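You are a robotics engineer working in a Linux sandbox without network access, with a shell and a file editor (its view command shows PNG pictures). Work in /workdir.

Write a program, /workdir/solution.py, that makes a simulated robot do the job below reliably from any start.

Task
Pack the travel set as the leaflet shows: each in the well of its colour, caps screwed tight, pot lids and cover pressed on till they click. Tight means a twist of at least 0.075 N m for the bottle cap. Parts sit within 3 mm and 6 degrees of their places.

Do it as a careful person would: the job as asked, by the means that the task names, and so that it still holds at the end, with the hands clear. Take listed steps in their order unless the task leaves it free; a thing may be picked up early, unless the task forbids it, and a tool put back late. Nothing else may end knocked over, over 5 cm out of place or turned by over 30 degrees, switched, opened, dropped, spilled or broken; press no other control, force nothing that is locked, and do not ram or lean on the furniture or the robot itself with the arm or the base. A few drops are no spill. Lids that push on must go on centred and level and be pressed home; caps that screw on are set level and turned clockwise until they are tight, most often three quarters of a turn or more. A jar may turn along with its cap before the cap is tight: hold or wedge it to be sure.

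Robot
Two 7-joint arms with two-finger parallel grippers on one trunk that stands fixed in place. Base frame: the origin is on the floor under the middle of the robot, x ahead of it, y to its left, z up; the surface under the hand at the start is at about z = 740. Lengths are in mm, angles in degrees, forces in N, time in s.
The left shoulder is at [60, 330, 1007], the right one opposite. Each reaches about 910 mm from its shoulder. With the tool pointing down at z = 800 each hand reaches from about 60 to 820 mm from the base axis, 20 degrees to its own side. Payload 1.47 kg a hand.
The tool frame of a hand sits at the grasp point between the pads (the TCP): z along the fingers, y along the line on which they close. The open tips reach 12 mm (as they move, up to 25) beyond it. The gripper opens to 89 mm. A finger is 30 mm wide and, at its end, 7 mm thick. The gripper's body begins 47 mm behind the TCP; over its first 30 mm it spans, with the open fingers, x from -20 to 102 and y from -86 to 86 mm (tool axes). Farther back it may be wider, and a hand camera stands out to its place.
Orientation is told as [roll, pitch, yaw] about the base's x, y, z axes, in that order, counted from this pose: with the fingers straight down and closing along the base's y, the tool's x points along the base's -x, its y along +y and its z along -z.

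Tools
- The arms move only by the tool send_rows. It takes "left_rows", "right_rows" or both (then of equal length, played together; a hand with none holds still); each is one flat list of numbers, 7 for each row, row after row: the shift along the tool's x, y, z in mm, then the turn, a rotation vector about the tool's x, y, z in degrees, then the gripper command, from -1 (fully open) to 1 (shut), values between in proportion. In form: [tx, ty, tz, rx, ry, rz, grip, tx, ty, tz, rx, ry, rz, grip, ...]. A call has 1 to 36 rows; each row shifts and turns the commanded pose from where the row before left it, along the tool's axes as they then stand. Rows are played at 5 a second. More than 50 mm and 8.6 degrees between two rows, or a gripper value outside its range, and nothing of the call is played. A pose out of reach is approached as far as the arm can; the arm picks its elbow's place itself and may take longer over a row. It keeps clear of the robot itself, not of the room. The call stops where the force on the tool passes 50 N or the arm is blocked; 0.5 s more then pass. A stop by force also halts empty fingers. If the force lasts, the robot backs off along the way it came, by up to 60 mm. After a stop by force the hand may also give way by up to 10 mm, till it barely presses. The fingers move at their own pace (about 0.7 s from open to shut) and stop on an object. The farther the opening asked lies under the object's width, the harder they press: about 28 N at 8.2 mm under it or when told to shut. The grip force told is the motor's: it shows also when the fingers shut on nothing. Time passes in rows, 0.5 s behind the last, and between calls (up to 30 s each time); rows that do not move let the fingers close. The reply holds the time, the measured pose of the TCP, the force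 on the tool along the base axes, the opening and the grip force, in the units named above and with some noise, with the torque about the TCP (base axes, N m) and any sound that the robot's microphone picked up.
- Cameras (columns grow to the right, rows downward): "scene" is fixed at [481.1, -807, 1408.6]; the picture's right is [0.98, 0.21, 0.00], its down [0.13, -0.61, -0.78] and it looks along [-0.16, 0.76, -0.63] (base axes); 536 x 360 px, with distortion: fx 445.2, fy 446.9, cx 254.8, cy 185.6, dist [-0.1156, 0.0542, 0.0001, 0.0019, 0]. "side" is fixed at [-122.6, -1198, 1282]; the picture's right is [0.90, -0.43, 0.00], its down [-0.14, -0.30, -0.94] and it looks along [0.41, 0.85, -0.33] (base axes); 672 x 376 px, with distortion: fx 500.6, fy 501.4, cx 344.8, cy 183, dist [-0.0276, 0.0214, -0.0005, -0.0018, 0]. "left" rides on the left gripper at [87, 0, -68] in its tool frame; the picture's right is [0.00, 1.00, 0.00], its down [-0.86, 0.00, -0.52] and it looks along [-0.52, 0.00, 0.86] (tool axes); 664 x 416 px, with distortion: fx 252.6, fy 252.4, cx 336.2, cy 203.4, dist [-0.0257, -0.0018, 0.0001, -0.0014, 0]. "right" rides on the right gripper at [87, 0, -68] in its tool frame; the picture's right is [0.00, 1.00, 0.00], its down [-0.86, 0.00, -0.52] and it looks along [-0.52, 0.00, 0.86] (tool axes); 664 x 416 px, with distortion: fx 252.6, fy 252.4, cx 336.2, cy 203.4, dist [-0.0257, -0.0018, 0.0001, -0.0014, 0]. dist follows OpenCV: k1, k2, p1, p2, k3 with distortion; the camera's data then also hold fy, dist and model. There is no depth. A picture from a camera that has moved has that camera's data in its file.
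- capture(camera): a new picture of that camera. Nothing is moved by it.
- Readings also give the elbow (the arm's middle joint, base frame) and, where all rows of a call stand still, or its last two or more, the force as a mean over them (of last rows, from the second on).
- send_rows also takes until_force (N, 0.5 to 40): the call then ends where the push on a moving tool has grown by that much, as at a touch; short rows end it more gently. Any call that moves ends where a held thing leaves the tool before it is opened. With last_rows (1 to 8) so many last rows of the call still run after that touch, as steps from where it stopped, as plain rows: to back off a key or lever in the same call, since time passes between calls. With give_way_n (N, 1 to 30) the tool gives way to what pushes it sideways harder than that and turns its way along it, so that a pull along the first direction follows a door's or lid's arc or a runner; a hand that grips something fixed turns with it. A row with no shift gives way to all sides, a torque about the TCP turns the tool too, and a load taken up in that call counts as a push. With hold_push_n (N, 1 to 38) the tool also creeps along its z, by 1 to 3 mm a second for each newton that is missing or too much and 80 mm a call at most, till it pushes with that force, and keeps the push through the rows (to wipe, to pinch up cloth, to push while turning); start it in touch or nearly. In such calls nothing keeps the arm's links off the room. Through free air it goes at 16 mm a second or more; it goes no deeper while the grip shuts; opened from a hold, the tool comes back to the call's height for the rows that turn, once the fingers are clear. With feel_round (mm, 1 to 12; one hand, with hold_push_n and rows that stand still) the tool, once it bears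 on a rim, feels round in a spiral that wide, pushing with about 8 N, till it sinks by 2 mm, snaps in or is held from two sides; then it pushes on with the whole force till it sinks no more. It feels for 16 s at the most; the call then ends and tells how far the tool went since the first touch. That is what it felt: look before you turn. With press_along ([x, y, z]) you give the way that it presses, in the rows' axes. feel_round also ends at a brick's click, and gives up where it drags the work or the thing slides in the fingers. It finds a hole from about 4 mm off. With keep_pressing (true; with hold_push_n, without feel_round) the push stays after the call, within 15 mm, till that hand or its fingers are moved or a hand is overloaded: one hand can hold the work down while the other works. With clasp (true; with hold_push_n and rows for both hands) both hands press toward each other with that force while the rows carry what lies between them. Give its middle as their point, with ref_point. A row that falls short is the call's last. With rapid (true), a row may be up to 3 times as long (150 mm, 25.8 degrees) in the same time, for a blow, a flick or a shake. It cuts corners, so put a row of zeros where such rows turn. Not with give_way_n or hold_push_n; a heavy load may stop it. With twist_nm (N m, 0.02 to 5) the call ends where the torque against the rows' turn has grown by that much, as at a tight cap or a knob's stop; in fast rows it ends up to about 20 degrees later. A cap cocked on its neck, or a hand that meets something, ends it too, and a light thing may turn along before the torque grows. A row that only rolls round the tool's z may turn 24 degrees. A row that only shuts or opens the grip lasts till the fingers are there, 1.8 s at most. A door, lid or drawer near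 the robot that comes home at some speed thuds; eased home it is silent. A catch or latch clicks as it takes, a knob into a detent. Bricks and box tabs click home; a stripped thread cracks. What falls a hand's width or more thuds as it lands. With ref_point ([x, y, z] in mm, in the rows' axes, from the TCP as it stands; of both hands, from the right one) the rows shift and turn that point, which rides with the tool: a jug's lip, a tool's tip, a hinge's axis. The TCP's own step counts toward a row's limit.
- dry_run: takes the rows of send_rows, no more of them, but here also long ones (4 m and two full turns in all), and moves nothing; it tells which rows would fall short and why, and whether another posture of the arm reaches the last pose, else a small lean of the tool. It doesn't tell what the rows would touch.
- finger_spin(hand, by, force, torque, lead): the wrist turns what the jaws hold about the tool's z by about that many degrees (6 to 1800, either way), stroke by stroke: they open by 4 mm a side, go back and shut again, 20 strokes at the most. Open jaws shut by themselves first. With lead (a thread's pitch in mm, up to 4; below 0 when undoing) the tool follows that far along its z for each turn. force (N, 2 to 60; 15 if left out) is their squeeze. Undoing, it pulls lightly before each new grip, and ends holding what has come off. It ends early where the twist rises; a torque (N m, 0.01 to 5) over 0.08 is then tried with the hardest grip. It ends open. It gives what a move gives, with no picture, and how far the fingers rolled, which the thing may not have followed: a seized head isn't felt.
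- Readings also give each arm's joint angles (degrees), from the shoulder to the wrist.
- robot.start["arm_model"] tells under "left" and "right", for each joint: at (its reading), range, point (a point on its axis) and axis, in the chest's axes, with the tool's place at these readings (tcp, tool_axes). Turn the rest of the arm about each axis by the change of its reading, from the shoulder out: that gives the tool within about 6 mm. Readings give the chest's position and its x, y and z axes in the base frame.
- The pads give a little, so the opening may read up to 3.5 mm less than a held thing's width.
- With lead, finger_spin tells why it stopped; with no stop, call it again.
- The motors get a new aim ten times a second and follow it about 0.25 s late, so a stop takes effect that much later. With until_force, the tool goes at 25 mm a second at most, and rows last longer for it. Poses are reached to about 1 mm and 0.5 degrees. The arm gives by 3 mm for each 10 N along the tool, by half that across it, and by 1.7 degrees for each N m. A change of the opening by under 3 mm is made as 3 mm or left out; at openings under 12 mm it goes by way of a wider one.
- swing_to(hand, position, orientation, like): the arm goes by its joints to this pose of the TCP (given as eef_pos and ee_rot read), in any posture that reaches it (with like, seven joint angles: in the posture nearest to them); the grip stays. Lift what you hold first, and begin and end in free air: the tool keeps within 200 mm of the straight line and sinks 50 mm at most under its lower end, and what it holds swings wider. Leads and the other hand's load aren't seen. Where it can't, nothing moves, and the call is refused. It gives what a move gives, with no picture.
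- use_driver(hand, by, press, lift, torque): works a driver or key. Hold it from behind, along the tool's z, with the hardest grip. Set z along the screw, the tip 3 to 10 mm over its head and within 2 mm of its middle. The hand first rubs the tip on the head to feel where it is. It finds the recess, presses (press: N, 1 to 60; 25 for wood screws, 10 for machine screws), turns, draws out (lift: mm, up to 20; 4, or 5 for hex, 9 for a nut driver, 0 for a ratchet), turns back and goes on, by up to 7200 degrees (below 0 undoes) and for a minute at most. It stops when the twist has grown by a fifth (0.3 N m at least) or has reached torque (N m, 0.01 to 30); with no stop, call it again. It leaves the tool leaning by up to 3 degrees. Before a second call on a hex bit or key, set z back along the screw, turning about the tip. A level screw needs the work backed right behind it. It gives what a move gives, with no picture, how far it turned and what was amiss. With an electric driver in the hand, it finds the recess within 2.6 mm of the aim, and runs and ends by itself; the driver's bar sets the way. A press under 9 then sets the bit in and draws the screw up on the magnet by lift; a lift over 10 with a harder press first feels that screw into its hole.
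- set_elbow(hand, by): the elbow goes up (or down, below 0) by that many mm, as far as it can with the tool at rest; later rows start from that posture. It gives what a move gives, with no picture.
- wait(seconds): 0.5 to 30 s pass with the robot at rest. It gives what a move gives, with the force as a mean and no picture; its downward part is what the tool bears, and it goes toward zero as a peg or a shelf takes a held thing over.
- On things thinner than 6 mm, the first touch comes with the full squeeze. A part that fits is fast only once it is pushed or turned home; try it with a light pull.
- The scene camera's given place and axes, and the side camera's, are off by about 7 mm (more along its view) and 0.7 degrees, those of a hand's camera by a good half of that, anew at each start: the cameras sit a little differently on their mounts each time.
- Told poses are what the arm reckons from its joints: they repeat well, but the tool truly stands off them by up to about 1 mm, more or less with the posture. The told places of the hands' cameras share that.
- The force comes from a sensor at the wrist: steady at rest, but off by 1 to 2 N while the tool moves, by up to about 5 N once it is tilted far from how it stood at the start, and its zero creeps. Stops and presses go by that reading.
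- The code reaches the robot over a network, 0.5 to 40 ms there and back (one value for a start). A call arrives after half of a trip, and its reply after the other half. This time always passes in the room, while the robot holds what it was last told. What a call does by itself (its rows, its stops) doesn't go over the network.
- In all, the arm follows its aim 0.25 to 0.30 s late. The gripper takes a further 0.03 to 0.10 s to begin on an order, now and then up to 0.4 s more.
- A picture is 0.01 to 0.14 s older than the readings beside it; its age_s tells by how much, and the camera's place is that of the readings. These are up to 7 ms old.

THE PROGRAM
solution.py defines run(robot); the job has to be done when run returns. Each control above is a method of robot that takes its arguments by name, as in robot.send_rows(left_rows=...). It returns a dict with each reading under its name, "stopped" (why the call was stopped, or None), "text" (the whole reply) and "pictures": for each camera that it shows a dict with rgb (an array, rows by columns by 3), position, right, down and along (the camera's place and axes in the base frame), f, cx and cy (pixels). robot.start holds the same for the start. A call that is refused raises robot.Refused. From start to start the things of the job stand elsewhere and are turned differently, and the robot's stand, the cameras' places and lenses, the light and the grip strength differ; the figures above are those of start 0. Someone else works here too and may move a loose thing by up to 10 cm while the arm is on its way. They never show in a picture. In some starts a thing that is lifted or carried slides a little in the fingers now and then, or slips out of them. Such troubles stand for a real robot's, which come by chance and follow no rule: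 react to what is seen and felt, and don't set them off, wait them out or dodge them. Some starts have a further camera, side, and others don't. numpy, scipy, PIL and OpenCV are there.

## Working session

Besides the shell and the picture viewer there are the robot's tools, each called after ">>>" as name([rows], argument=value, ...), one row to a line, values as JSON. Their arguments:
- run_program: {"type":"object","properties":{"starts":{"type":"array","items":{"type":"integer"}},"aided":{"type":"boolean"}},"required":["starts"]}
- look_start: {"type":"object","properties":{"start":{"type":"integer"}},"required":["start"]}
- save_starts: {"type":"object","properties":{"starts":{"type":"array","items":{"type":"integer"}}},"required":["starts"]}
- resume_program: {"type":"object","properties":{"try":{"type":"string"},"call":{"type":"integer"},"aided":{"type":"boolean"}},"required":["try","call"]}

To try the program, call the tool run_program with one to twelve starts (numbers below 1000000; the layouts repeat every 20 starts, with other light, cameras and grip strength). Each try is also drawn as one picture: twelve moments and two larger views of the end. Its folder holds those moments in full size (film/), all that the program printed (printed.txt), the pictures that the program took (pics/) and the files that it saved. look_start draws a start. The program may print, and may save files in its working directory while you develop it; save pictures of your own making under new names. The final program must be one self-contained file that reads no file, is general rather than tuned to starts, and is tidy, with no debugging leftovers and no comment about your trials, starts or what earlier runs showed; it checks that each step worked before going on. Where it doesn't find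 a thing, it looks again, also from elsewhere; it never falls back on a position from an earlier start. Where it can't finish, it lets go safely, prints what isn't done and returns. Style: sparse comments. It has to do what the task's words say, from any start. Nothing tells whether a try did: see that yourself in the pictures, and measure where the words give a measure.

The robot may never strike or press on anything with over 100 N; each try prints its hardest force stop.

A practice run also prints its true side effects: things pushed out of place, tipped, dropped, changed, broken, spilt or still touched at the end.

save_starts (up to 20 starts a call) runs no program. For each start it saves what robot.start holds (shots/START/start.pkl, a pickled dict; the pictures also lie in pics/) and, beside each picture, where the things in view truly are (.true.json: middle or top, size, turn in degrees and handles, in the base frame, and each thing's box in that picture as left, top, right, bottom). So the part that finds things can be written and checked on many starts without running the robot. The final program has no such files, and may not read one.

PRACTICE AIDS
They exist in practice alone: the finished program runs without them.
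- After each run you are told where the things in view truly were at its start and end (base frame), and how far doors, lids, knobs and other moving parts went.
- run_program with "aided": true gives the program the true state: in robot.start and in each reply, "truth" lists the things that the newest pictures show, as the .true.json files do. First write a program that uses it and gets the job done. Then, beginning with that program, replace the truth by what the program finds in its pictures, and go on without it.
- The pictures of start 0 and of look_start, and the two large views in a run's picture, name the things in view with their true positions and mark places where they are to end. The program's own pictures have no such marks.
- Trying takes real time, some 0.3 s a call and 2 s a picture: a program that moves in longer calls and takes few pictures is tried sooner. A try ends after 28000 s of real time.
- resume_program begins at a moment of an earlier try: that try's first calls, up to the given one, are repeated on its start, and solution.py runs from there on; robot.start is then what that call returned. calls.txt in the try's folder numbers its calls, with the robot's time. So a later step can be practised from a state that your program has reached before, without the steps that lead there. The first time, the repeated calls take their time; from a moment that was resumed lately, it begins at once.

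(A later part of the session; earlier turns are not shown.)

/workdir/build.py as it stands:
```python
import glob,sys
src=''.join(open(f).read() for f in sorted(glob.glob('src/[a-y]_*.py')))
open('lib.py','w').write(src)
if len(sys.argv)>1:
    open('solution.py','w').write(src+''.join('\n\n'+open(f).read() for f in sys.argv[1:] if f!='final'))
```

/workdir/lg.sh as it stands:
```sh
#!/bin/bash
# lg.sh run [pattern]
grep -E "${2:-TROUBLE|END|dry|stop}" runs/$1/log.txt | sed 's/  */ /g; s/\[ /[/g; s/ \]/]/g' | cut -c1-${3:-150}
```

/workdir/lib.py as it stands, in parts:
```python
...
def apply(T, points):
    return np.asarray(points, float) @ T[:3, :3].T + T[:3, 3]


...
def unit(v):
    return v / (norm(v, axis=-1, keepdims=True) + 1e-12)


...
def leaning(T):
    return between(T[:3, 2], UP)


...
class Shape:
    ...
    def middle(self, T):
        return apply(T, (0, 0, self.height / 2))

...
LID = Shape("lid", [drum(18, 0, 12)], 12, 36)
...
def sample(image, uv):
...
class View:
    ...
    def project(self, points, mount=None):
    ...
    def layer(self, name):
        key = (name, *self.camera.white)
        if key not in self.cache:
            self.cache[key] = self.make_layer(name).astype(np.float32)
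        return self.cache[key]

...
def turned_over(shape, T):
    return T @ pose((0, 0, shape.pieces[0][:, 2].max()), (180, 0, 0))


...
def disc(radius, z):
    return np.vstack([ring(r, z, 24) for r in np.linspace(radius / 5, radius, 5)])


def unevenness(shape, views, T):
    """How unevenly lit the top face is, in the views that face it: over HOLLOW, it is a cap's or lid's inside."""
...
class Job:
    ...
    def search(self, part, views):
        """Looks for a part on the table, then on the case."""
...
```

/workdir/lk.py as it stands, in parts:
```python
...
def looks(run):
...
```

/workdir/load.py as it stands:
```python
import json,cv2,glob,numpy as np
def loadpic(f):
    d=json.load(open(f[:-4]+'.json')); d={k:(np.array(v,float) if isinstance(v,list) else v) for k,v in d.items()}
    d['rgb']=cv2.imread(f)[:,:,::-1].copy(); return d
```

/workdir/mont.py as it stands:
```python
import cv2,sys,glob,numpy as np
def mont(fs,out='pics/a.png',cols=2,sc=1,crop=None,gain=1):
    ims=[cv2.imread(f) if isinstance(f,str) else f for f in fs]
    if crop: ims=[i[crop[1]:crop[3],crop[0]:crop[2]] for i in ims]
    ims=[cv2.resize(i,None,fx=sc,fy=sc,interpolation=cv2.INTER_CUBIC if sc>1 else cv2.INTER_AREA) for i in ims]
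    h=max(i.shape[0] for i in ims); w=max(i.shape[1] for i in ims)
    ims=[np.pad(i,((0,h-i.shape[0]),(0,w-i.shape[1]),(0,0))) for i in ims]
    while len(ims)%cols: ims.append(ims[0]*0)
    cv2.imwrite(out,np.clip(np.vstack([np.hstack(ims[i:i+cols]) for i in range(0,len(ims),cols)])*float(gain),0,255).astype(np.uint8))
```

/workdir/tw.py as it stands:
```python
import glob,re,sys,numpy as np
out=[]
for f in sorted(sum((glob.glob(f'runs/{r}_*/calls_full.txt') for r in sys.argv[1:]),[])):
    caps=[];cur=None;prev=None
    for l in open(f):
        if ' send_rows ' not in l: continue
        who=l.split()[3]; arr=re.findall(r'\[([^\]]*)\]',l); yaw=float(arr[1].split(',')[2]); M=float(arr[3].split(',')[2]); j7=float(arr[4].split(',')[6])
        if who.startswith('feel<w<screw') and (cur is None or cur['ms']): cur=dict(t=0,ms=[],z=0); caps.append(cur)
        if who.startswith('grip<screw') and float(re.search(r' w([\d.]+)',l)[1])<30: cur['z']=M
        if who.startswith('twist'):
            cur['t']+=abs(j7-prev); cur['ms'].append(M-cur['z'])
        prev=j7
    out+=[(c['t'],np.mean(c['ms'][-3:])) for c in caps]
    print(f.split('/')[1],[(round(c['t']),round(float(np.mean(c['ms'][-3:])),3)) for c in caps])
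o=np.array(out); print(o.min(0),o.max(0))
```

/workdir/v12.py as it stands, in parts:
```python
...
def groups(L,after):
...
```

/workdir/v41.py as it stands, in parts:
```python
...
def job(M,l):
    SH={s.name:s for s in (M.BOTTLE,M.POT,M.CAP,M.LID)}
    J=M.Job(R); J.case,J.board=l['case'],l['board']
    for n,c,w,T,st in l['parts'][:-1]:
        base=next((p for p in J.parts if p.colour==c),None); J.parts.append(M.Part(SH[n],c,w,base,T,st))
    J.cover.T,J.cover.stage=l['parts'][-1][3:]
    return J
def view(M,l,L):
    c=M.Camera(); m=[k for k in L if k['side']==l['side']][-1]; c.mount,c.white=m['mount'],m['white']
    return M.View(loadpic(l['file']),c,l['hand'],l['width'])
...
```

>>> run_program(starts=[100,101,102,103,104,105,106,107,108,109], aided=true)

```text
start 100: the program ran to its end; ended at 775 s after 540 calls; force stops 0; side effects: none; picture: runs/052_start100/film.png
truly, at the start (base frame, mm): travel case middle [409.0, -116.0, 758.0], turned -90.0 degrees; travel bottle middle [452.0, -349.0, 774.0], turned 74.0 degrees; cream pot middle [314.0, 3.0, 763.0], turned -113.0 degrees; travel bottle middle [330.0, -56.0, 780.0], turned -90.0 degrees; cream pot middle [316.0, -196.0, 763.0], turned -33.0 degrees; travel bottle middle [329.0, -116.0, 780.0], turned -90.0 degrees; bottle cap middle [344.0, 100.0, 748.0], turned -47.0 degrees; pot lid middle [246.0, 89.0, 746.0], turned 144.0 degrees; bottle cap middle [255.0, -347.0, 748.0], turned 33.0 degrees; pot lid middle [243.0, 8.0, 752.0], turned 105.0 degrees; bottle cap middle [266.0, -175.0, 754.0], turned -90.0 degrees; case cover middle [496.0, -117.0, 786.0], turned -90.0 degrees; travel leaflet middle [693.0, -18.0, 873.0], turned -92.0 degrees; black work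 board middle [384.0, -116.0, 743.0], turned -90.0 degrees
truly, at the end (base frame, mm): travel case middle [412.0, -107.0, 758.0], turned -91.0 degrees; travel bottle middle [413.0, -21.0, 786.0], turned 87.0 degrees; cream pot middle [412.0, -64.0, 769.0], turned -143.0 degrees; travel bottle middle [412.0, -107.0, 786.0], turned -93.0 degrees; cream pot middle [412.0, -150.0, 769.0], turned 10.0 degrees; travel bottle middle [411.0, -193.0, 786.0], turned -93.0 degrees; bottle cap middle [413.0, -21.0, 817.0], turned -92.0 degrees; pot lid middle [412.0, -64.0, 786.0], turned 98.0 degrees; bottle cap middle [412.0, -108.0, 817.0], turned 125.0 degrees; pot lid middle [412.0, -150.0, 786.0], turned 75.0 degrees; bottle cap middle [411.0, -193.0, 817.0], turned -14.0 degrees; case cover middle [412.0, -107.0, 792.0], turned -91.0 degrees; yellow t-shirt middle [332.0, -602.0, 763.0], its own corners (two of the hem, then the upper outer ends) [[243.0, -622.0, 742.0], [313.0, -681.0, 755.0], [388.0, -690.0, 751.0], [297.0, -501.0, 741.0]], the middle of its top edge [439.0, -635.0, 754.0], 24% lying open; folded white t-shirt middle [568.0, -614.0, 770.0], turned -89.0 degrees; folded teal t-shirt middle [575.0, -608.0, 750.0], turned -91.0 degrees
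The set is packed.

start 101: the program ran to its end; ended at 858 s after 569 calls; force stops 0; side effects: none; picture: runs/052_start101/film.png
truly, at the start (base frame, mm): travel case middle [403.0, -65.0, 758.0], turned -90.0 degrees; travel bottle middle [298.0, -187.0, 780.0], turned -151.0 degrees; cream pot middle [420.0, 95.0, 761.0], turned -34.0 degrees; travel bottle middle [323.0, -5.0, 780.0], turned -90.0 degrees; cream pot middle [302.0, -262.0, 757.0], turned -62.0 degrees; travel bottle middle [417.0, -277.0, 774.0], turned -121.0 degrees; bottle cap middle [256.0, -42.0, 754.0], turned -105.0 degrees; pot lid middle [333.0, 96.0, 750.0], turned -23.0 degrees; bottle cap middle [265.0, -128.0, 754.0], turned 126.0 degrees; pot lid middle [258.0, 113.0, 746.0], turned 10.0 degrees; bottle cap middle [240.0, -283.0, 748.0], turned -25.0 degrees; case cover middle [490.0, -65.0, 786.0], turned -90.0 degrees; black work board middle [378.0, -65.0, 743.0], turned -90.0 degrees; travel leaflet middle [685.0, -98.0, 873.0], turned -82.0 degrees; yellow t-shirt middle [332.0, -552.0, 763.0], its own corners (two of the hem, then the upper outer ends) [[243.0, -572.0, 742.0], [313.0, -631.0, 755.0], [388.0, -640.0, 751.0], [297.0, -451.0, 741.0]], the middle of its top edge [439.0, -585.0, 754.0], 24% lying open
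truly, at the end (base frame, mm): travel case middle [405.0, -60.0, 758.0], turned -93.0 degrees; travel bottle middle [409.0, 26.0, 786.0], turned -95.0 degrees; cream pot middle [407.0, -17.0, 769.0], turned -84.0 degrees; travel bottle middle [405.0, -60.0, 786.0], turned -95.0 degrees; cream pot middle [403.0, -102.0, 769.0], turned 7.0 degrees; travel bottle middle [401.0, -146.0, 786.0], turned -95.0 degrees; bottle cap middle [409.0, 26.0, 817.0], turned -78.0 degrees; pot lid middle [407.0, -17.0, 786.0], turned 2.0 degrees; bottle cap middle [405.0, -60.0, 817.0], turned 169.0 degrees; pot lid middle [403.0, -102.0, 786.0], turned -8.0 degrees; bottle cap middle [401.0, -146.0, 817.0], turned -42.0 degrees; case cover middle [405.0, -60.0, 792.0], turned -93.0 degrees; yellow t-shirt middle [332.0, -552.0, 763.0], its own corners (two of the hem, then the upper outer ends) [[243.0, -572.0, 742.0], [313.0, -631.0, 755.0], [388.0, -640.0, 751.0], [297.0, -451.0, 741.0]], the middle of its top edge [439.0, -585.0, 754.0], 24% lying open; folded white t-shirt middle [568.0, -564.0, 770.0], turned -89.0 degrees; folded teal t-shirt middle [574.0, -558.0, 750.0], turned -91.0 degrees
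The set is packed.

start 102: the program ran to its end; ended at 901 s after 590 calls; force stops 0; side effects: none; picture: runs/052_start102/film.png
truly, at the start (base frame, mm): travel case middle [403.0, 35.0, 758.0], turned -90.0 degrees; travel bottle middle [279.0, -18.0, 780.0], turned -57.0 degrees; cream pot middle [234.0, 233.0, 757.0], turned 177.0 degrees; travel bottle middle [323.0, 95.0, 780.0], turned -90.0 degrees; cream pot middle [421.0, -200.0, 757.0], turned -25.0 degrees; travel bottle middle [323.0, 35.0, 780.0], turned -90.0 degrees; bottle cap middle [263.0, -157.0, 748.0], turned -79.0 degrees; pot lid middle [234.0, 82.0, 752.0], turned 159.0 degrees; bottle cap middle [260.0, -85.0, 754.0], turned -90.0 degrees; pot lid middle [459.0, 270.0, 746.0], turned 178.0 degrees; bottle cap middle [285.0, 247.0, 748.0], turned -67.0 degrees; case cover middle [497.0, 80.0, 775.0], turned 84.0 degrees; black work board middle [378.0, 35.0, 743.0], turned -90.0 degrees; travel leaflet middle [696.0, 13.0, 873.0], turned -88.0 degrees; yellow t-shirt middle [332.0, -452.0, 763.0], its own corners (two of the hem, then the upper outer ends) [[243.0, -472.0, 742.0], [313.0, -531.0, 755.0], [387.0, -540.0, 751.0], [297.0, -351.0, 741.0]], the middle of its top edge [439.0, -485.0, 754.0], 24% lying open; folded white t-shirt middle [568.0, -464.0, 770.0], turned -89.0 degrees
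truly, at the end (base frame, mm): travel case middle [409.0, 46.0, 758.0], turned -93.0 degrees; travel bottle middle [413.0, 132.0, 786.0], turned -95.0 degrees; cream pot middle [411.0, 90.0, 769.0], turned -172.0 degrees; travel bottle middle [409.0, 46.0, 786.0], turned -95.0 degrees; cream pot middle [407.0, 4.0, 769.0], turned 49.0 degrees; travel bottle middle [405.0, -40.0, 786.0], turned -95.0 degrees; bottle cap middle [413.0, 132.0, 817.0], turned -37.0 degrees; pot lid middle [411.0, 90.0, 786.0], turned 127.0 degrees; bottle cap middle [409.0, 46.0, 817.0], turned -45.0 degrees; pot lid middle [407.0, 4.0, 786.0], turned 115.0 degrees; bottle cap middle [405.0, -40.0, 817.0], turned -21.0 degrees; case cover middle [409.0, 46.0, 792.0], turned 87.0 degrees; yellow t-shirt middle [332.0, -452.0, 763.0], its own corners (two of the hem, then the upper outer ends) [[243.0, -472.0, 742.0], [313.0, -531.0, 755.0], [387.0, -540.0, 751.0], [297.0, -351.0, 741.0]], the middle of its top edge [439.0, -485.0, 754.0], 24% lying open; folded white t-shirt middle [568.0, -464.0, 770.0], turned -89.0 degrees; folded teal t-shirt middle [574.0, -459.0, 750.0], turned -91.0 degrees
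The set is packed.

start 103: the program ran to its end; ended at 863 s after 595 calls; force stops 0; side effects: none; picture: runs/052_start103/film.png
truly, at the start (base frame, mm): travel case middle [455.0, -41.0, 758.0], turned -95.0 degrees; travel bottle middle [370.0, -93.0, 780.0], turned -95.0 degrees; cream pot middle [374.0, 213.0, 757.0], turned 3.0 degrees; travel bottle middle [383.0, -228.0, 774.0], turned 43.0 degrees; cream pot middle [379.0, -156.0, 763.0], turned -95.0 degrees; travel bottle middle [372.0, -6.0, 780.0], turned 9.0 degrees; bottle cap middle [425.0, 209.0, 748.0], turned 1.0 degrees; pot lid middle [498.0, 158.0, 746.0], turned -160.0 degrees; bottle cap middle [289.0, -103.0, 754.0], turned -152.0 degrees; pot lid middle [297.0, 111.0, 751.0], turned 92.0 degrees; bottle cap middle [281.0, -206.0, 748.0], turned -64.0 degrees; case cover middle [542.0, -49.0, 786.0], turned -95.0 degrees; black work board middle [430.0, -38.0, 743.0], turned -95.0 degrees; travel leaflet middle [760.0, -69.0, 873.0], turned -107.0 degrees; yellow t-shirt middle [382.0, -502.0, 763.0], its own corners (two of the hem, then the upper outer ends) [[293.0, -522.0, 742.0], [363.0, -581.0, 755.0], [437.0, -590.0, 751.0], [347.0, -401.0, 741.0]], the middle of its top edge [489.0, -535.0, 754.0], 24% lying open
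truly, at the end (base frame, mm): travel case middle [460.0, -31.0, 758.0], turned -95.0 degrees; travel bottle middle [467.0, 54.0, 786.0], turned -98.0 degrees; cream pot middle [463.0, 12.0, 769.0], turned -77.0 degrees; travel bottle middle [459.0, -31.0, 786.0], turned 82.0 degrees; cream pot middle [455.0, -73.0, 769.0], turned -47.0 degrees; travel bottle middle [451.0, -117.0, 786.0], turned 82.0 degrees; bottle cap middle [467.0, 54.0, 817.0], turned -82.0 degrees; pot lid middle [463.0, 12.0, 786.0], turned 117.0 degrees; bottle cap middle [459.0, -31.0, 817.0], turned -110.0 degrees; pot lid middle [455.0, -73.0, 786.0], turned 42.0 degrees; bottle cap middle [451.0, -117.0, 817.0], turned -24.0 degrees; case cover middle [460.0, -31.0, 792.0], turned -95.0 degrees; yellow t-shirt middle [382.0, -502.0, 763.0], its own corners (two of the hem, then the upper outer ends) [[293.0, -522.0, 742.0], [363.0, -581.0, 755.0], [437.0, -590.0, 751.0], [347.0, -401.0, 741.0]], the middle of its top edge [489.0, -535.0, 754.0], 24% lying open; folded white t-shirt middle [618.0, -514.0, 770.0], turned -89.0 degrees
the green bottle slid in the fingers
The set is packed.

start 104: the program ran to its end; ended at 1001 s after 684 calls; force stops 0; side effects: none; picture: runs/052_start104/film.png
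truly, at the start (base frame, mm): travel case middle [453.0, -15.0, 758.0], turned -90.0 degrees; travel bottle middle [360.0, -116.0, 780.0], turned -12.0 degrees; cream pot middle [361.0, 208.0, 757.0], turned 84.0 degrees; travel bottle middle [381.0, 7.0, 780.0], turned 101.0 degrees; cream pot middle [464.0, -176.0, 761.0], turned -150.0 degrees; travel bottle middle [428.0, -263.0, 774.0], turned -53.0 degrees; bottle cap middle [466.0, 132.0, 754.0], turned 49.0 degrees; pot lid middle [293.0, 13.0, 752.0], turned -114.0 degrees; bottle cap middle [310.0, -135.0, 754.0], turned -90.0 degrees; pot lid middle [278.0, 136.0, 749.0], turned 174.0 degrees; bottle cap middle [276.0, -79.0, 752.0], turned -122.0 degrees; case cover middle [540.0, -15.0, 786.0], turned -90.0 degrees; black work board middle [428.0, -15.0, 743.0], turned -90.0 degrees; travel leaflet middle [728.0, -105.0, 873.0], turned -93.0 degrees
truly, at the end (base frame, mm): travel case middle [461.0, -13.0, 758.0], turned -88.0 degrees; travel bottle middle [457.0, 72.0, 786.0], turned -88.0 degrees; cream pot middle [459.0, 30.0, 769.0], turned 11.0 degrees; travel bottle middle [460.0, -13.0, 786.0], turned 90.0 degrees; cream pot middle [462.0, -55.0, 769.0], turned -89.0 degrees; travel bottle middle [464.0, -99.0, 786.0], turned -90.0 degrees; bottle cap middle [457.0, 72.0, 817.0], turned -115.0 degrees; pot lid middle [459.0, 30.0, 786.0], turned -142.0 degrees; bottle cap middle [460.0, -13.0, 817.0], turned -44.0 degrees; pot lid middle [462.0, -55.0, 786.0], turned -106.0 degrees; bottle cap middle [464.0, -99.0, 817.0], turned -70.0 degrees; case cover middle [461.0, -13.0, 792.0], turned -88.0 degrees; yellow t-shirt middle [382.0, -502.0, 763.0], its own corners (two of the hem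, then the upper outer ends) [[293.0, -522.0, 742.0], [363.0, -581.0, 755.0], [437.0, -590.0, 751.0], [347.0, -401.0, 741.0]], the middle of its top edge [489.0, -535.0, 754.0], 24% lying open; folded white t-shirt middle [618.0, -514.0, 770.0], turned -89.0 degrees; folded teal t-shirt middle [624.0, -508.0, 750.0], turned -91.0 degrees
the pink cap slid in the fingers
the cover isn't where it was
The set is packed.

start 105: the program ran to its end; ended at 862 s after 561 calls; force stops 0; side effects: none; picture: runs/052_start105/film.png
truly, at the start (base frame, mm): travel case middle [453.0, -115.0, 758.0], turned -90.0 degrees; travel bottle middle [358.0, -329.0, 774.0], turned 98.0 degrees; cream pot middle [342.0, 97.0, 757.0], turned -135.0 degrees; travel bottle middle [377.0, -179.0, 780.0], turned -139.0 degrees; cream pot middle [477.0, -367.0, 757.0], turned 154.0 degrees; travel bottle middle [373.0, -115.0, 780.0], turned -90.0 degrees; bottle cap middle [369.0, 19.0, 754.0], turned -35.0 degrees; pot lid middle [301.0, -155.0, 752.0], turned 151.0 degrees; bottle cap middle [284.0, -245.0, 754.0], turned -117.0 degrees; pot lid middle [310.0, -55.0, 752.0], turned -90.0 degrees; bottle cap middle [381.0, -43.0, 754.0], turned -61.0 degrees; case cover middle [565.0, -161.0, 775.0], turned -83.0 degrees; black work board middle [428.0, -115.0, 743.0], turned -90.0 degrees; travel leaflet middle [749.0, -176.0, 873.0], turned -86.0 degrees
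truly, at the end (base frame, mm): travel case middle [458.0, -107.0, 758.0], turned -92.0 degrees; travel bottle middle [461.0, -21.0, 786.0], turned 87.0 degrees; cream pot middle [460.0, -64.0, 769.0], turned 177.0 degrees; travel bottle middle [457.0, -107.0, 786.0], turned -94.0 degrees; cream pot middle [456.0, -149.0, 769.0], turned -119.0 degrees; travel bottle middle [454.0, -193.0, 786.0], turned -95.0 degrees; bottle cap middle [461.0, -21.0, 817.0], turned -5.0 degrees; pot lid middle [460.0, -64.0, 787.0], turned -151.0 degrees; bottle cap middle [457.0, -107.0, 817.0], turned -132.0 degrees; pot lid middle [456.0, -149.0, 787.0], turned -47.0 degrees; bottle cap middle [454.0, -193.0, 817.0], turned -121.0 degrees; case cover middle [458.0, -107.0, 792.0], turned 88.0 degrees; yellow t-shirt middle [382.0, -602.0, 763.0], its own corners (two of the hem, then the upper outer ends) [[293.0, -622.0, 742.0], [363.0, -681.0, 755.0], [438.0, -690.0, 751.0], [347.0, -501.0, 741.0]], the middle of its top edge [489.0, -635.0, 754.0], 24% lying open; folded white t-shirt middle [618.0, -614.0, 770.0], turned -89.0 degrees; folded teal t-shirt middle [625.0, -608.0, 750.0], turned -91.0 degrees
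The set is packed.

start 106: the program ran to its end; ended at 784 s after 524 calls; force stops 0; side effects: none; picture: runs/052_start106/film.png
truly, at the start (base frame, mm): travel case middle [403.0, -65.0, 758.0], turned -90.0 degrees; travel bottle middle [367.0, -258.0, 774.0], turned 112.0 degrees; cream pot middle [328.0, 70.0, 763.0], turned -117.0 degrees; travel bottle middle [309.0, -131.0, 780.0], turned 93.0 degrees; cream pot middle [431.0, -214.0, 763.0], turned 12.0 degrees; travel bottle middle [323.0, -65.0, 780.0], turned -90.0 degrees; bottle cap middle [296.0, 151.0, 748.0], turned -170.0 degrees; pot lid middle [237.0, -94.0, 752.0], turned 150.0 degrees; bottle cap middle [259.0, -197.0, 754.0], turned -111.0 degrees; pot lid middle [260.0, -5.0, 752.0], turned -90.0 degrees; bottle cap middle [249.0, 143.0, 748.0], turned -60.0 degrees; case cover middle [490.0, -65.0, 786.0], turned -90.0 degrees; travel leaflet middle [640.0, -12.0, 873.0], turned -89.0 degrees; black work board middle [378.0, -65.0, 743.0], turned -90.0 degrees
truly, at the end (base frame, mm): travel case middle [402.0, -67.0, 758.0], turned -86.0 degrees; travel bottle middle [395.0, 18.0, 786.0], turned 93.0 degrees; cream pot middle [398.0, -25.0, 769.0], turned -158.0 degrees; travel bottle middle [401.0, -68.0, 786.0], turned 92.0 degrees; cream pot middle [404.0, -111.0, 769.0], turned 31.0 degrees; travel bottle middle [407.0, -153.0, 786.0], turned -88.0 degrees; bottle cap middle [395.0, 18.0, 817.0], turned 138.0 degrees; pot lid middle [398.0, -25.0, 786.0], turned -176.0 degrees; bottle cap middle [401.0, -67.0, 817.0], turned -120.0 degrees; pot lid middle [404.0, -111.0, 786.0], turned -56.0 degrees; bottle cap middle [407.0, -153.0, 817.0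], turned -102.0 degrees; case cover middle [402.0, -67.0, 792.0], turned -86.0 degrees; yellow t-shirt middle [332.0, -552.0, 763.0], its own corners (two of the hem, then the upper outer ends) [[243.0, -572.0, 742.0], [313.0, -631.0, 755.0], [388.0, -640.0, 751.0], [297.0, -451.0, 741.0]], the middle of its top edge [439.0, -585.0, 754.0], 24% lying open; folded white t-shirt middle [568.0, -564.0, 770.0], turned -89.0 degrees; folded teal t-shirt middle [574.0, -558.0, 750.0], turned -91.0 degrees
The set is packed.

start 107: the program ran to its end; ended at 914 s after 618 calls; force stops 0; side effects: none; picture: runs/052_start107/film.png
truly, at the start (base frame, mm): travel case middle [405.0, 69.0, 758.0], turned -86.0 degrees; travel bottle middle [315.0, -14.0, 780.0], turned -169.0 degrees; cream pot middle [247.0, 182.0, 763.0], turned 83.0 degrees; travel bottle middle [323.0, 95.0, 780.0], turned -90.0 degrees; cream pot middle [393.0, -149.0, 757.0], turned 157.0 degrees; travel bottle middle [323.0, 35.0, 780.0], turned -90.0 degrees; bottle cap middle [259.0, -64.0, 754.0], turned 96.0 degrees; pot lid middle [248.0, 247.0, 746.0], turned -10.0 degrees; bottle cap middle [245.0, -201.0, 748.0], turned -36.0 degrees; pot lid middle [237.0, 102.0, 752.0], turned 33.0 degrees; bottle cap middle [357.0, 241.0, 748.0], turned -61.0 degrees; case cover middle [490.0, 35.0, 786.0], turned -90.0 degrees; black work board middle [378.0, 35.0, 743.0], turned -90.0 degrees; travel leaflet middle [696.0, -49.0, 873.0], turned -78.0 degrees
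truly, at the end (base frame, mm): travel case middle [408.0, 76.0, 758.0], turned -88.0 degrees; travel bottle middle [405.0, 162.0, 786.0], turned -90.0 degrees; cream pot middle [406.0, 119.0, 769.0], turned 101.0 degrees; travel bottle middle [408.0, 76.0, 786.0], turned -90.0 degrees; cream pot middle [410.0, 34.0, 769.0], turned -114.0 degrees; travel bottle middle [411.0, -10.0, 786.0], turned -90.0 degrees; bottle cap middle [405.0, 162.0, 817.0], turned 130.0 degrees; pot lid middle [406.0, 119.0, 786.0], turned 8.0 degrees; bottle cap middle [408.0, 76.0, 817.0], turned -44.0 degrees; pot lid middle [410.0, 34.0, 786.0], turned -10.0 degrees; bottle cap middle [411.0, -10.0, 817.0], turned -149.0 degrees; case cover middle [408.0, 76.0, 792.0], turned -88.0 degrees; yellow t-shirt middle [332.0, -452.0, 763.0], its own corners (two of the hem, then the upper outer ends) [[243.0, -472.0, 742.0], [313.0, -531.0, 755.0], [387.0, -540.0, 751.0], [297.0, -351.0, 741.0]], the middle of its top edge [439.0, -485.0, 754.0], 24% lying open; folded white t-shirt middle [568.0, -464.0, 770.0], turned -89.0 degrees; folded teal t-shirt middle [574.0, -459.0, 750.0], turned -91.0 degrees
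something is in the way of the cover
The set is packed.

start 108: the program ran to its end; ended at 1100 s after 745 calls; force stops 0; side effects: none; picture: runs/052_start108/film.png
truly, at the start (base frame, mm): travel case middle [453.0, -65.0, 758.0], turned -90.0 degrees; travel bottle middle [496.0, -286.0, 774.0], turned 93.0 degrees; cream pot middle [355.0, 12.0, 763.0], turned -76.0 degrees; travel bottle middle [341.0, -112.0, 780.0], turned 81.0 degrees; cream pot middle [343.0, -202.0, 763.0], turned 111.0 degrees; travel bottle middle [400.0, -279.0, 774.0], turned 34.0 degrees; bottle cap middle [289.0, -283.0, 748.0], turned -179.0 degrees; pot lid middle [313.0, 146.0, 746.0], turned -21.0 degrees; bottle cap middle [294.0, -187.0, 754.0], turned 93.0 degrees; pot lid middle [302.0, -16.0, 752.0], turned 87.0 degrees; bottle cap middle [444.0, 142.0, 748.0], turned -112.0 degrees; case cover middle [562.0, -33.0, 775.0], turned 91.0 degrees; black work board middle [428.0, -65.0, 743.0], turned -90.0 degrees; travel leaflet middle [767.0, -61.0, 873.0], turned -84.0 degrees; yellow t-shirt middle [382.0, -552.0, 763.0], its own corners (two of the hem, then the upper outer ends) [[293.0, -572.0, 742.0], [363.0, -631.0, 755.0], [438.0, -640.0, 751.0], [347.0, -451.0, 741.0]], the middle of its top edge [489.0, -585.0, 754.0], 24% lying open
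truly, at the end (base frame, mm): travel case middle [457.0, -63.0, 758.0], turned -91.0 degrees; travel bottle middle [459.0, 24.0, 786.0], turned 87.0 degrees; cream pot middle [457.0, -19.0, 769.0], turned -89.0 degrees; travel bottle middle [457.0, -63.0, 786.0], turned 87.0 degrees; cream pot middle [455.0, -106.0, 769.0], turned 170.0 degrees; travel bottle middle [455.0, -148.0, 786.0], turned 86.0 degrees; bottle cap middle [459.0, 24.0, 817.0], turned 163.0 degrees; pot lid middle [457.0, -19.0, 786.0], turned -82.0 degrees; bottle cap middle [457.0, -63.0, 817.0], turned 165.0 degrees; pot lid middle [455.0, -106.0, 786.0], turned 132.0 degrees; bottle cap middle [455.0, -148.0, 817.0], turned -171.0 degrees; case cover middle [457.0, -63.0, 792.0], turned 89.0 degrees; yellow t-shirt middle [382.0, -552.0, 763.0], its own corners (two of the hem, then the upper outer ends) [[293.0, -572.0, 742.0], [363.0, -631.0, 755.0], [438.0, -640.0, 751.0], [347.0, -451.0, 741.0]], the middle of its top edge [489.0, -585.0, 754.0], 24% lying open; folded white t-shirt middle [618.0, -564.0, 770.0], turned -89.0 degrees; folded teal t-shirt middle [624.0, -558.0, 750.0], turned -91.0 degrees
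the yellow pot slid in the fingers
the fingers met something at the cover
The set is packed.

start 109: the program ran to its end; ended at 1328 s after 911 calls; force stops 0; side effects: none; picture: runs/052_start109/film.png
truly, at the start (base frame, mm): travel case middle [466.0, 44.0, 758.0], turned -90.0 degrees; travel bottle middle [373.0, -75.0, 780.0], turned -90.0 degrees; cream pot middle [344.0, 124.0, 763.0], turned 35.0 degrees; travel bottle middle [319.0, -138.0, 780.0], turned -175.0 degrees; cream pot middle [479.0, -172.0, 762.0], turned -176.0 degrees; travel bottle middle [378.0, 19.0, 780.0], turned -48.0 degrees; bottle cap middle [287.0, 178.0, 748.0], turned -89.0 degrees; pot lid middle [310.0, -15.0, 752.0], turned -90.0 degrees; bottle cap middle [311.0, -250.0, 748.0], turned -5.0 degrees; pot lid middle [310.0, 45.0, 752.0], turned -90.0 degrees; bottle cap middle [310.0, -75.0, 754.0], turned -90.0 degrees; case cover middle [540.0, -15.0, 786.0], turned -90.0 degrees; black work board middle [428.0, -15.0, 743.0], turned -90.0 degrees
truly, at the end (base frame, mm): travel case middle [471.0, 37.0, 758.0], turned -95.0 degrees; travel bottle middle [478.0, 123.0, 786.0], turned -97.0 degrees; cream pot middle [474.0, 80.0, 769.0], turned -31.0 degrees; travel bottle middle [471.0, 37.0, 786.0], turned -97.0 degrees; cream pot middle [467.0, -6.0, 769.0], turned -123.0 degrees; travel bottle middle [463.0, -48.0, 786.0], turned -98.0 degrees; bottle cap middle [478.0, 123.0, 817.0], turned -154.0 degrees; pot lid middle [474.0, 80.0, 786.0], turned -51.0 degrees; bottle cap middle [471.0, 37.0, 817.0], turned 67.0 degrees; pot lid middle [467.0, -6.0, 786.0], turned -122.0 degrees; bottle cap middle [463.0, -48.0, 817.0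], turned -49.0 degrees; case cover middle [471.0, 37.0, 792.0], turned -95.0 degrees; yellow t-shirt middle [382.0, -502.0, 763.0], its own corners (two of the hem, then the upper outer ends) [[293.0, -522.0, 742.0], [363.0, -581.0, 755.0], [437.0, -590.0, 751.0], [347.0, -401.0, 741.0]], the middle of its top edge [489.0, -535.0, 754.0], 24% lying open; folded white t-shirt middle [618.0, -514.0, 770.0], turned -89.0 degrees; folded teal t-shirt middle [624.0, -508.0, 750.0], turned -91.0 degrees
the purple pot slipped out of the fingers
the purple lid slipped out of the fingers
the purple lid slipped out of the fingers
The set is packed.
```

```bash
cd /workdir && pkill -f v44.py; python build.py final && cp solution.py bak/final_052.py && rm -rf bak/src_052 && cp -r src bak/src_052; sed 's/np.float64//g' /tmp/v44.out | tail -5; python tw.py 052 | tail -1; for s in 104 107 108; do echo == $s; n=$(grep -n "TROUBLE.*cover" runs/052_start$s/log.txt | head -1 | cut -d: -f1); sed -n "$((n-12)),$((n+5))p" runs/052_start$s/log.txt | sed 's/  */ /g; s/\[ /[/g; s/ \]/]/g' | cut -c1-150; done
```

```text
038_start21 115 6 green bottle None None
038_start21 139 8 green bottle None None
038_start21 169 6 green bottle None None
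038_start21 193 8 green bottle None None
done
[6.59000000e+02 1.13333333e-01] [7.299e+02 1.300e-01]
== 104
[558 838s] fit measure_case case 1 [459.6 -16.4 758.] y-87.5 t0.0 d [0.6 -0.5 0.] [0. -0. 0.1] s0.79 n307
[558 838s] fit measure_case case 1 [459.6 -16.4 758.] y-87.6 t0.0 d [0.6 -0.5 0.] [0. -0. 0.1] s0.79 n305
[564 846s] feel touch_top left [461.8 -59.6 817.9] left 1.0 off [0.4 -0.3] [0.5 -0.7 0.8]
[571 854s] ['heard: snap'] ['press', 'pack', '_p']
[576 859s] fit measure_case case 1 [459.2 -15.1 758.] y-87.7 t0.0 d [-0.4 1.3 0.] [0. 0. -0.1] s0.73 n162
[576 859s] fit measure_case case 1 [459.1 -14.4 758.] y-87.7 t0.0 d [-0.5 2. -0.] [0. 0. -0.2] s0.81 n179
[576 859s] PACK cover
[592 880s] fit measure_case case 5 [458.4 -13.6 758.] y-87.8 t0.0 d [-0.7 0.8 0.] [0. -0. -0.1] s0.91 n937
[592 880s] fit measure_case case 5 [458.4 -13.6 758.] y-87.8 t0.0 d [-0.7 0.8 0.] [0. -0. -0.1] s0.91 n937
[592 880s] found cover stage 0 [541.4 -13.5 785.9] y-90.1 t0.2 true [541.0, -14.0, 786.0] t0
[595 884s] TRUE new case cover [532.0, -43.0, 786.0] tilt 0
[595 884s] fit recheck cover 1 [537.8 -7.1 785.9] y-93.6 t0.2 d [-3.5 6.4 -0.] [0. -0. -3.4] s0.24 n39
[595 884s] TROUBLE the cover isn't where it was
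[619 910s] fit measure_case case 6 [458.7 -14.1 758.] y-87.7 t0.0 d [0.3 -0.5 -0.] [0. 0. 0.1] s0.78 n765
[619 910s] fit measure_case case 6 [458.7 -14.1 758.] y-87.7 t0.0 d [0.3 -0.5 -0.] [0. 0. 0.1] s0.77 n758
[619 910s] found cover stage 0 [532.6 -43. 785.1] y-90.3 t0.1 true [532.0, -43.0, 786.0] t0
[619 910s] PACK cover
[635 928s] fit measure_case case 5 [458.4 -13.6 758.] y-87.7 t0.0 d [-0.3 0.5 0.] [0. -0. -0.1] s0.88 n875
== 107
[487 727s] fit recheck cover 1 [488.2 41.6 784.9] y-90.3 t0.1 d [-3.4 6.3 0.] [0. 0. -0.2] s0.85 n143
[492 734s] feel pick left [488.1 35.1 812.5] left 0.9 off [0.2 0.1] [0.2 -0.1 -0.1]
[493 736s] take cover left w58.1 yaw 90 pitch 0 j7 -57.3 [-0. 0. 27.6]
[494 736s] TRUE held cover off [-38.7 -0.2 -2.1] tilt 0 est 0
[494 736s] fit learn_hold cover 1 [487.9 35.3 784.9] y-89.9 t0.1 d [-0. -0.1 -0.] [-0. 0. -0.] s0.22 n8
[498 740s] TRUE held cover off [-38.8 -0.1 -1.2] tilt 0 est 0
[498 740s] HOLD cover slid 0.9 s0.43>0.62
[500 742s] TRUE held cover off [-38.4 -0.4 -1.5] tilt 1 est 0
[500 742s] HOLD cover slid 0.3 s0.43>0.56
[500 742s] fit measure_case case 1 [407.4 76.1 758.] y-87.7 t0.0 d [0.3 -0.6 0.] [0. -0. 0.1] s0.80 n292
[500 742s] fit measure_case case 1 [407.4 76. 758.] y-87.7 t0.0 d [0.4 -0.7 0.] [0. -0. 0.] s0.82 n297
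[505 749s] feel put_in left [408. 75.9 889.7] left 68.0 off [0.1 -0.6] [0. 0.6 0.8]
[505 749s] TROUBLE something is in the way of the cover
[517 781s] feel set_aside left [298.9 35.4 821.7] left 7.9 off [-0.4 -0.2] [0.3 0. -0.1]
[522 789s] TRUE new case cover [299.0, 75.0, 786.0] tilt 0
[534 801s] fit measure_case case 5 [407.5 76.9 758.] y-87.8 t0.0 d [0.1 0.9 -0.] [0. -0. -0.] s0.95 n820
[534 801s] fit measure_case case 5 [407.5 76.9 758.] y-87.8 t0.0 d [0.1 0.9 -0.] [0. -0. -0.] s0.95 n819
[534 801s] found cover stage 0 [299.1 75.7 785.5] y-89.9 t0.1 true [299.0, 75.0, 786.0] t0
== 108
[516 756s] feel touch_top right [458.8 -103. 818.4] left 1.5 off [0.6 0.3] [0.2 -0.6 1.6]
[522 763s] ['heard: snap'] ['press', 'pack', '_p']
[527 768s] fit measure_case case 1 [456.8 -62.5 758.] y-91.1 t0.0 d [-2.1 -1.8 0.] [-0. -0. -0.5] s0.90 n276
[527 768s] fit measure_case case 1 [456.7 -62.5 758.] y-91.1 t0.0 d [-2.2 -1.8 0.] [-0. -0. -0.5] s0.92 n283
[527 768s] PACK cover
[542 787s] fit measure_case case 5 [456.8 -62.8 758.] y-91.1 t0.0 d [0.1 -0.3 -0.] [-0. -0. 0.] s0.92 n971
[542 787s] fit measure_case case 5 [456.8 -62.8 758.] y-91.1 t0.0 d [0.1 -0.3 -0.] [-0. -0. 0.] s0.92 n967
[542 787s] found cover stage 0 [564.5 -33. 772.8] y90.6 t89.9 true [564.0, -33.0, 775.0] t90
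[545 795s] fit recheck cover 1 [564.6 -32.1 772.8] y90.5 t89.9 d [0.1 0.9 0.] [0. -0. -0.1] s0.95 n176
[550 802s] feel hand_over_cover right [565.2 -93.3 798.6] left -0.2 off [0.3 -0.1] [0.1 -0.5 1.]
[551 804s] take cover right w81.2 yaw 90 pitch -0 j7 112.2 [-60.3 0. 26.]
[560 822s] feel hand_over_cover left [400.3 16.6 965.7] left 14.1 off [0.3 -0.6] [-0.1 1.5 0.]
[560 822s] TROUBLE the fingers met something at the cover
[578 864s] feel set_aside right [340.2 5.6 818.] left 17.0 off [-0.3 0.1] [0.5 -0.8 1.4]
[584 872s] TRUE new case cover [343.0, -53.0, 775.0] tilt 90
[596 885s] fit measure_case case 5 [456.3 -63. 758.] y-91.3 t0.0 d [-0.5 -0.2 -0.] [0. -0. -0.2] s0.89 n817
[596 885s] fit measure_case case 5 [456.3 -63. 758.] y-91.3 t0.0 d [-0.5 -0.2 -0.] [0. -0. -0.2] s0.88 n814
[596 885s] found cover stage 0 [343.8 -51.8 773.3] y89.3 t89.9 true [343.0, -53.0, 775.0] t90
```

```bash
cd /workdir && ./lg.sh 052_start109 "TROUBLE|found purple|take purple|PACK purple|TRUE new" 130 | tail -32
```

```text
[427 637s] TRUE new cream pot [471.0, -98.0, 763.0] tilt 0
[442 651s] found purple pot stage 0 [470.5 -98.6 763.5] y-0.0 t0.0 true [471.0, -98.0, 763.0] t0
[442 651s] PACK purple pot
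[452 675s] take purple pot right w35.6 yaw -120 pitch 40 j7 -140.0 [4.8 -0. 20.4]
[467 700s] TRUE new cream pot [369.0, -74.0, 763.0] tilt 0
[479 713s] found purple pot stage 0 [369.1 -74. 763.5] y-0.0 t0.0 true [369.0, -74.0, 763.0] t0
[488 726s] take purple pot right w35.6 yaw -105 pitch 0 j7 -42.2 [0.6 -0. 21.4]
[546 797s] PACK purple lid
[556 813s] take purple lid left w36.4 yaw 135 pitch -0 j7 6.6 [-0.1 -0. 20.9]
[561 818s] TROUBLE the purple lid slipped out of the fingers
[570 830s] TRUE new pot lid [369.0, 5.0, 752.0] tilt 180
[585 844s] found purple lid stage 0 [368.6 4.9 755.7] y124.8 t164.4 true [369.0, 5.0, 752.0] t180
[585 844s] PACK purple lid
[601 864s] found purple lid stage 0 [368.8 5.2 752.] y-124.1 t180.0 true [369.0, 5.0, 752.0] t180
[610 880s] take purple lid left w36.1 yaw 30 pitch -35 j7 -38.4 [8.3 -0. 23.8]
[624 908s] TRUE new pot lid [368.0, -15.0, 764.0] tilt 90
[636 920s] found purple lid stage 0 [367.9 -14.6 764.3] y-178.5 t89.9 true [368.0, -15.0, 764.0] t90
[645 937s] take purple lid right w36.1 yaw -90 pitch -35 j7 -28.6 [-8.3 0. 21.1]
[658 961s] TRUE new pot lid [369.0, -15.0, 752.0] tilt 180
[670 974s] found purple lid stage 0 [368.7 -15.1 752.] y142.4 t180.0 true [369.0, -15.0, 752.0] t180
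[679 991s] take purple lid right w36.1 yaw -31 pitch -35 j7 -51.0 [8. -0. 24.]
[683 1000s] TROUBLE the purple lid slipped out of the fingers
[692 1016s] TRUE new pot lid [390.0, -30.0, 764.0] tilt 90
[713 1036s] found purple lid stage 0 [389.7 -30.3 764.] y171.1 t90.0 true [390.0, -30.0, 764.0] t90
[713 1036s] PACK purple lid
[729 1063s] found purple lid stage 0 [389.9 -30.5 764.7] y169.8 t90.1 true [390.0, -30.0, 764.0] t90
[738 1080s] take purple lid right w36.1 yaw -100 pitch 40 j7 -133.0 [-0.6 -0. 19.2]
[763 1115s] found purple lid stage 0 [369.3 -16.5 764.] y179.8 t90.0 true [370.0, -16.0, 764.0] t90
[773 1138s] take purple lid left w36.4 yaw 90 pitch 55 j7 -159.4 [3.8 -0. 23.1]
[799 1178s] found purple lid stage 0 [368.9 -18.1 752.] y0.0 t0.0 true [369.0, -18.0, 752.0] t0
[808 1191s] take purple lid right w36.1 yaw -105 pitch 0 j7 -25.1 [-0.5 -0. 22.]
[884 1293s] TRUE new case cover [471.0, 38.0, 793.0] tilt 0
```

```bash
cd /workdir && cat > v45.py <<'EOF'
from v41 import *
from off import draw,mont,desc
import cv2
M=lib
L=looks('052_start109')
ims=[]
for lo,hi in ((620,637),(714,730),(745,764)):
    g=[l for l in L if lo<=l['call']<=hi and l['who']=='look_from']
    J=job(M,g[-1]); vs=[view(M,l,L) for l in g]
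    p=next(p for p in J.parts if str(p)=='purple lid'); kin=p.T; p.T=None; J.search(p,vs)
    print(lo,len(g),'before',None if kin is None else kin[:3,2].round(2),'found',p.T[:3,2].round(2))
    for T in (p.T,M.turned_over(M.LID,p.T)):
        print('  ',[(round(float(M.unit(v.eye-M.LID.middle(T))@T[:3,2]),2),round(float(M.unevenness(M.LID,[v],T)),2)) for v in vs])
    for v in vs[:5]:
        u=v.project(M.LID.middle(p.T)).astype(int); im=np.pad(v.raw[:,:,::-1],((40,40),(40,40),(0,0)))[u[1]:u[1]+80,u[0]:u[0]+80]
        ims.append(cv2.resize(im,(240,240),interpolation=cv2.INTER_CUBIC))
    ims+=[ims[0]*0]*(5-len(vs))
mont(ims,'pics/a.png',5,gain=1.4)
EOF
python v45.py
```

```text
620 5 before [-0. -1.  0.] found [-0.  1.  0.]
   [(-0.33, 0.18), (-0.01, 0.18), (-0.01, 0.18), (0.33, 0.18), (0.18, 0.18)]
   [(0.33, 0.18), (0.01, 0.18), (0.01, 0.18), (-0.33, 0.18), (-0.18, 0.18)]
714 5 before [ 0.15  0.99 -0.  ] found [ 0.17  0.99 -0.  ]
   [(-0.34, 0.18), (0.07, 0.18), (-0.08, 0.18), (0.33, 0.18), (0.09, 0.18)]
   [(0.34, 0.18), (-0.07, 0.18), (0.08, 0.18), (-0.33, 0.18), (-0.09, 0.18)]
745 5 before [ 0.01  1.   -0.  ] found [ 0.  1. -0.]
   [(-0.34, 0.18), (-0.01, 0.18), (-0.01, 0.18), (0.34, 0.18), (0.17, 0.18)]
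   [(0.34, 0.18), (0.01, 0.18), (0.01, 0.18), (-0.34, 0.18), (-0.17, 0.18)]
```

View /workdir/pics/a.png

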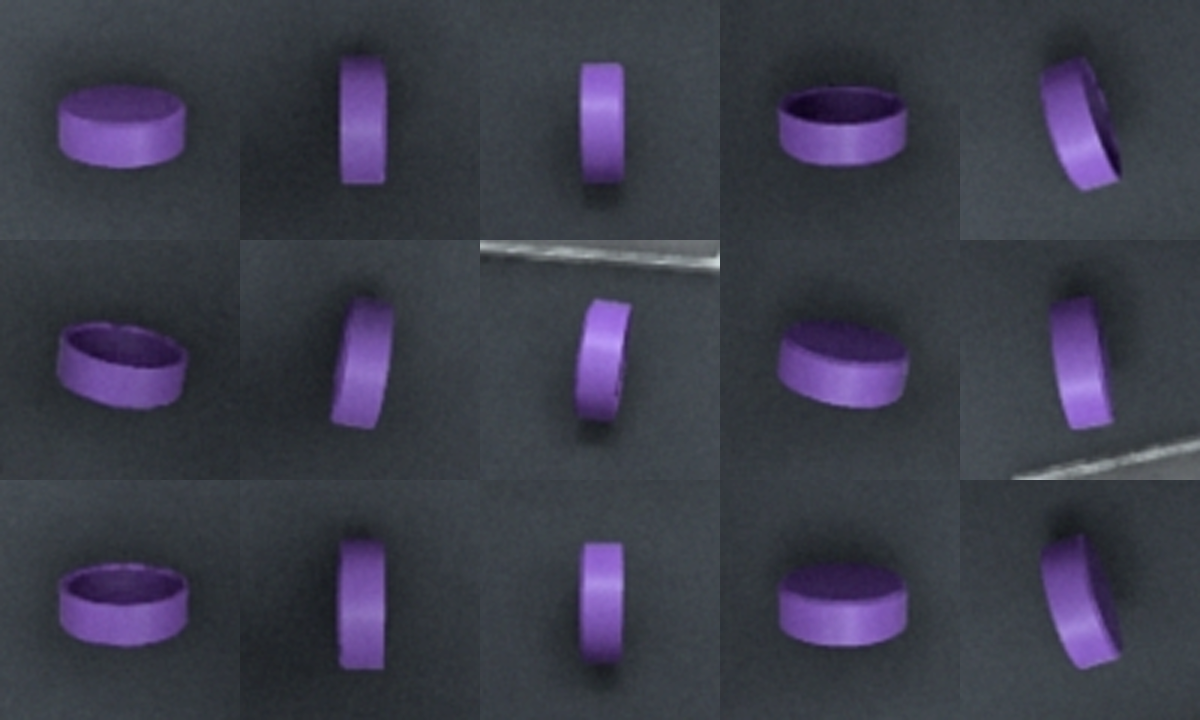

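```bash
cd /workdir && cat > v46.py <<'EOF'
# spread of light on both faces of lying caps and lids against the viewing angle, in all logged close views
from v41 import *
M=lib
def spread(shape,v,T):
    face=M.apply(T,M.disc(shape.width/2-2.5,shape.height)); uv=v.project(face); c=float(M.unit(v.eye-face[0])@T[:3,2])
    if c>0.25 and M.sample(v.free,uv).all():
        lo,mid,hi=np.percentile(M.sample(v.layer('light'),uv),(10,50,90)); return round(c,2),round(float((hi-lo)/mid),2)
def one(run):
    try: L=looks(run)
    except Exception: return []
    out=[]
    for g in groups(L,50):
        if g[0]['hand'][2,3]>1000 or len(g)<3: continue
        nxt=next((l for l in L if l['call']>g[-1]['call']),None)
        if nxt is None or len(nxt['parts'])<5: continue
        J=job(M,nxt); p=next((p for p in J.parts if p.stage!=2),None)
        if p is None or p.stage or p.T is None or p.shape not in (M.CAP,M.LID) or not 60<M.leaning(p.T)<120: continue
        vs=[view(M,l,L) for l in g]
        out.append((run,g[0]['call'],str(p),*[[s for s in (spread(p.shape,v,T) for v in vs) if s] for T in (p.T,M.turned_over(p.shape,p.T))]))
    return out
if __name__=='__main__':
    runs=[d.split('/')[1] for d in sorted(glob.glob(f'runs/0[2-9]*/looks.pkl')) if d[5:8]>=sys.argv[1]]
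    with Pool(2) as p:
        for r in sum(p.map(one,runs,1),[]): print(*r)
EOF
OMP_NUM_THREADS=1 python v46.py 025; cat resume.json; sed -n 1,60p res.py; ls t*.py
```

```text
026_start3 622 green cap [(0.29, 0.16)] [(0.28, 0.39)]
027_start20 244 pink cap [(0.3, 0.26)] [(0.28, 0.38)]
039_start21 203 pink cap [(0.4, 0.15), (0.44, 0.16), (0.4, 0.18), (0.45, 0.15)] [(0.43, 0.63), (0.44, 0.77)]
040_start21 72 pink cap [(0.45, 0.75)] [(0.39, 0.16), (0.45, 0.16)]
040_start21 106 pink cap [(0.31, 0.71)] [(0.32, 0.17)]
040_start21 178 pink cap [(0.32, 0.21)] [(0.31, 0.27)]
041_start21 226 green cap [(0.43, 0.34)] [(0.4, 0.63), (0.47, 0.44)]
041_start21 260 green cap [(0.31, 0.13)] [(0.32, 0.44)]
052_start109 624 purple lid [(0.31, 0.44)] [(0.31, 0.16)]
052_start109 717 purple lid [(0.31, 0.17)] [(0.32, 0.32)]
052_start109 751 purple lid [(0.31, 0.18)] [(0.32, 0.32)]
[["044_start63",473,25],["044_start77",531,-55],["044_start74",550,90]]
def restore(robot, run, call):
    looks=[]
    with open(f'/workdir/runs/{run}/looks.pkl','rb') as f:
        try:
            while True: looks.append(_pk.load(f))
        except EOFError: pass
    every=looks; looks=[l for l in looks if l['call']<=call]
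    robot.start.setdefault('pictures',{})
    J=Job(robot); L=looks[-1]; S={s.name:s for s in (BOTTLE,POT,CAP,LID,COVER)}
    J.case,J.board=L['case'],L['board']; J.views=[]; J.first_views=[]
    for n,c,w,T,st in L['parts'][:-1]:
        base=next((p for p in J.parts if p.colour==c),None)
        J.parts.append(Part(S[n],c,w,base,T,st))
    J.cover.T,J.cover.stage=L['parts'][-1][3:]
    for a in J.arms:
        l=[l for l in looks if l['side']==a.side][-1]
        m=[k for k in every if k['side']==a.side][-1]; a.camera.mount,a.camera.white=m['mount'],m['white']; a.opening=a.width
        if l is L and L['held']!='None':
            a.part=next(p for p in J.parts+[J.cover] if str(p)==L['held']); a.in_hand=L['in_hand']; a.seen_in_hand=Fit(a.in_hand,.9,50); a.part.arm=a; a.held_width=a.width; a.opening=0
    return J
def part_named(J,n): return next(p for p in J.parts+[J.cover] if str(p)==n)
t1.py
t10.py
t11.py
t12.py
t13.py
t14.py
t15.py
t16.py
t17.py
t18.py
t19.py
t2.py
t3.py
t4.py
t5.py
t6.py
t7.py
t8.py
t9.py
truth.py
tw.py
```

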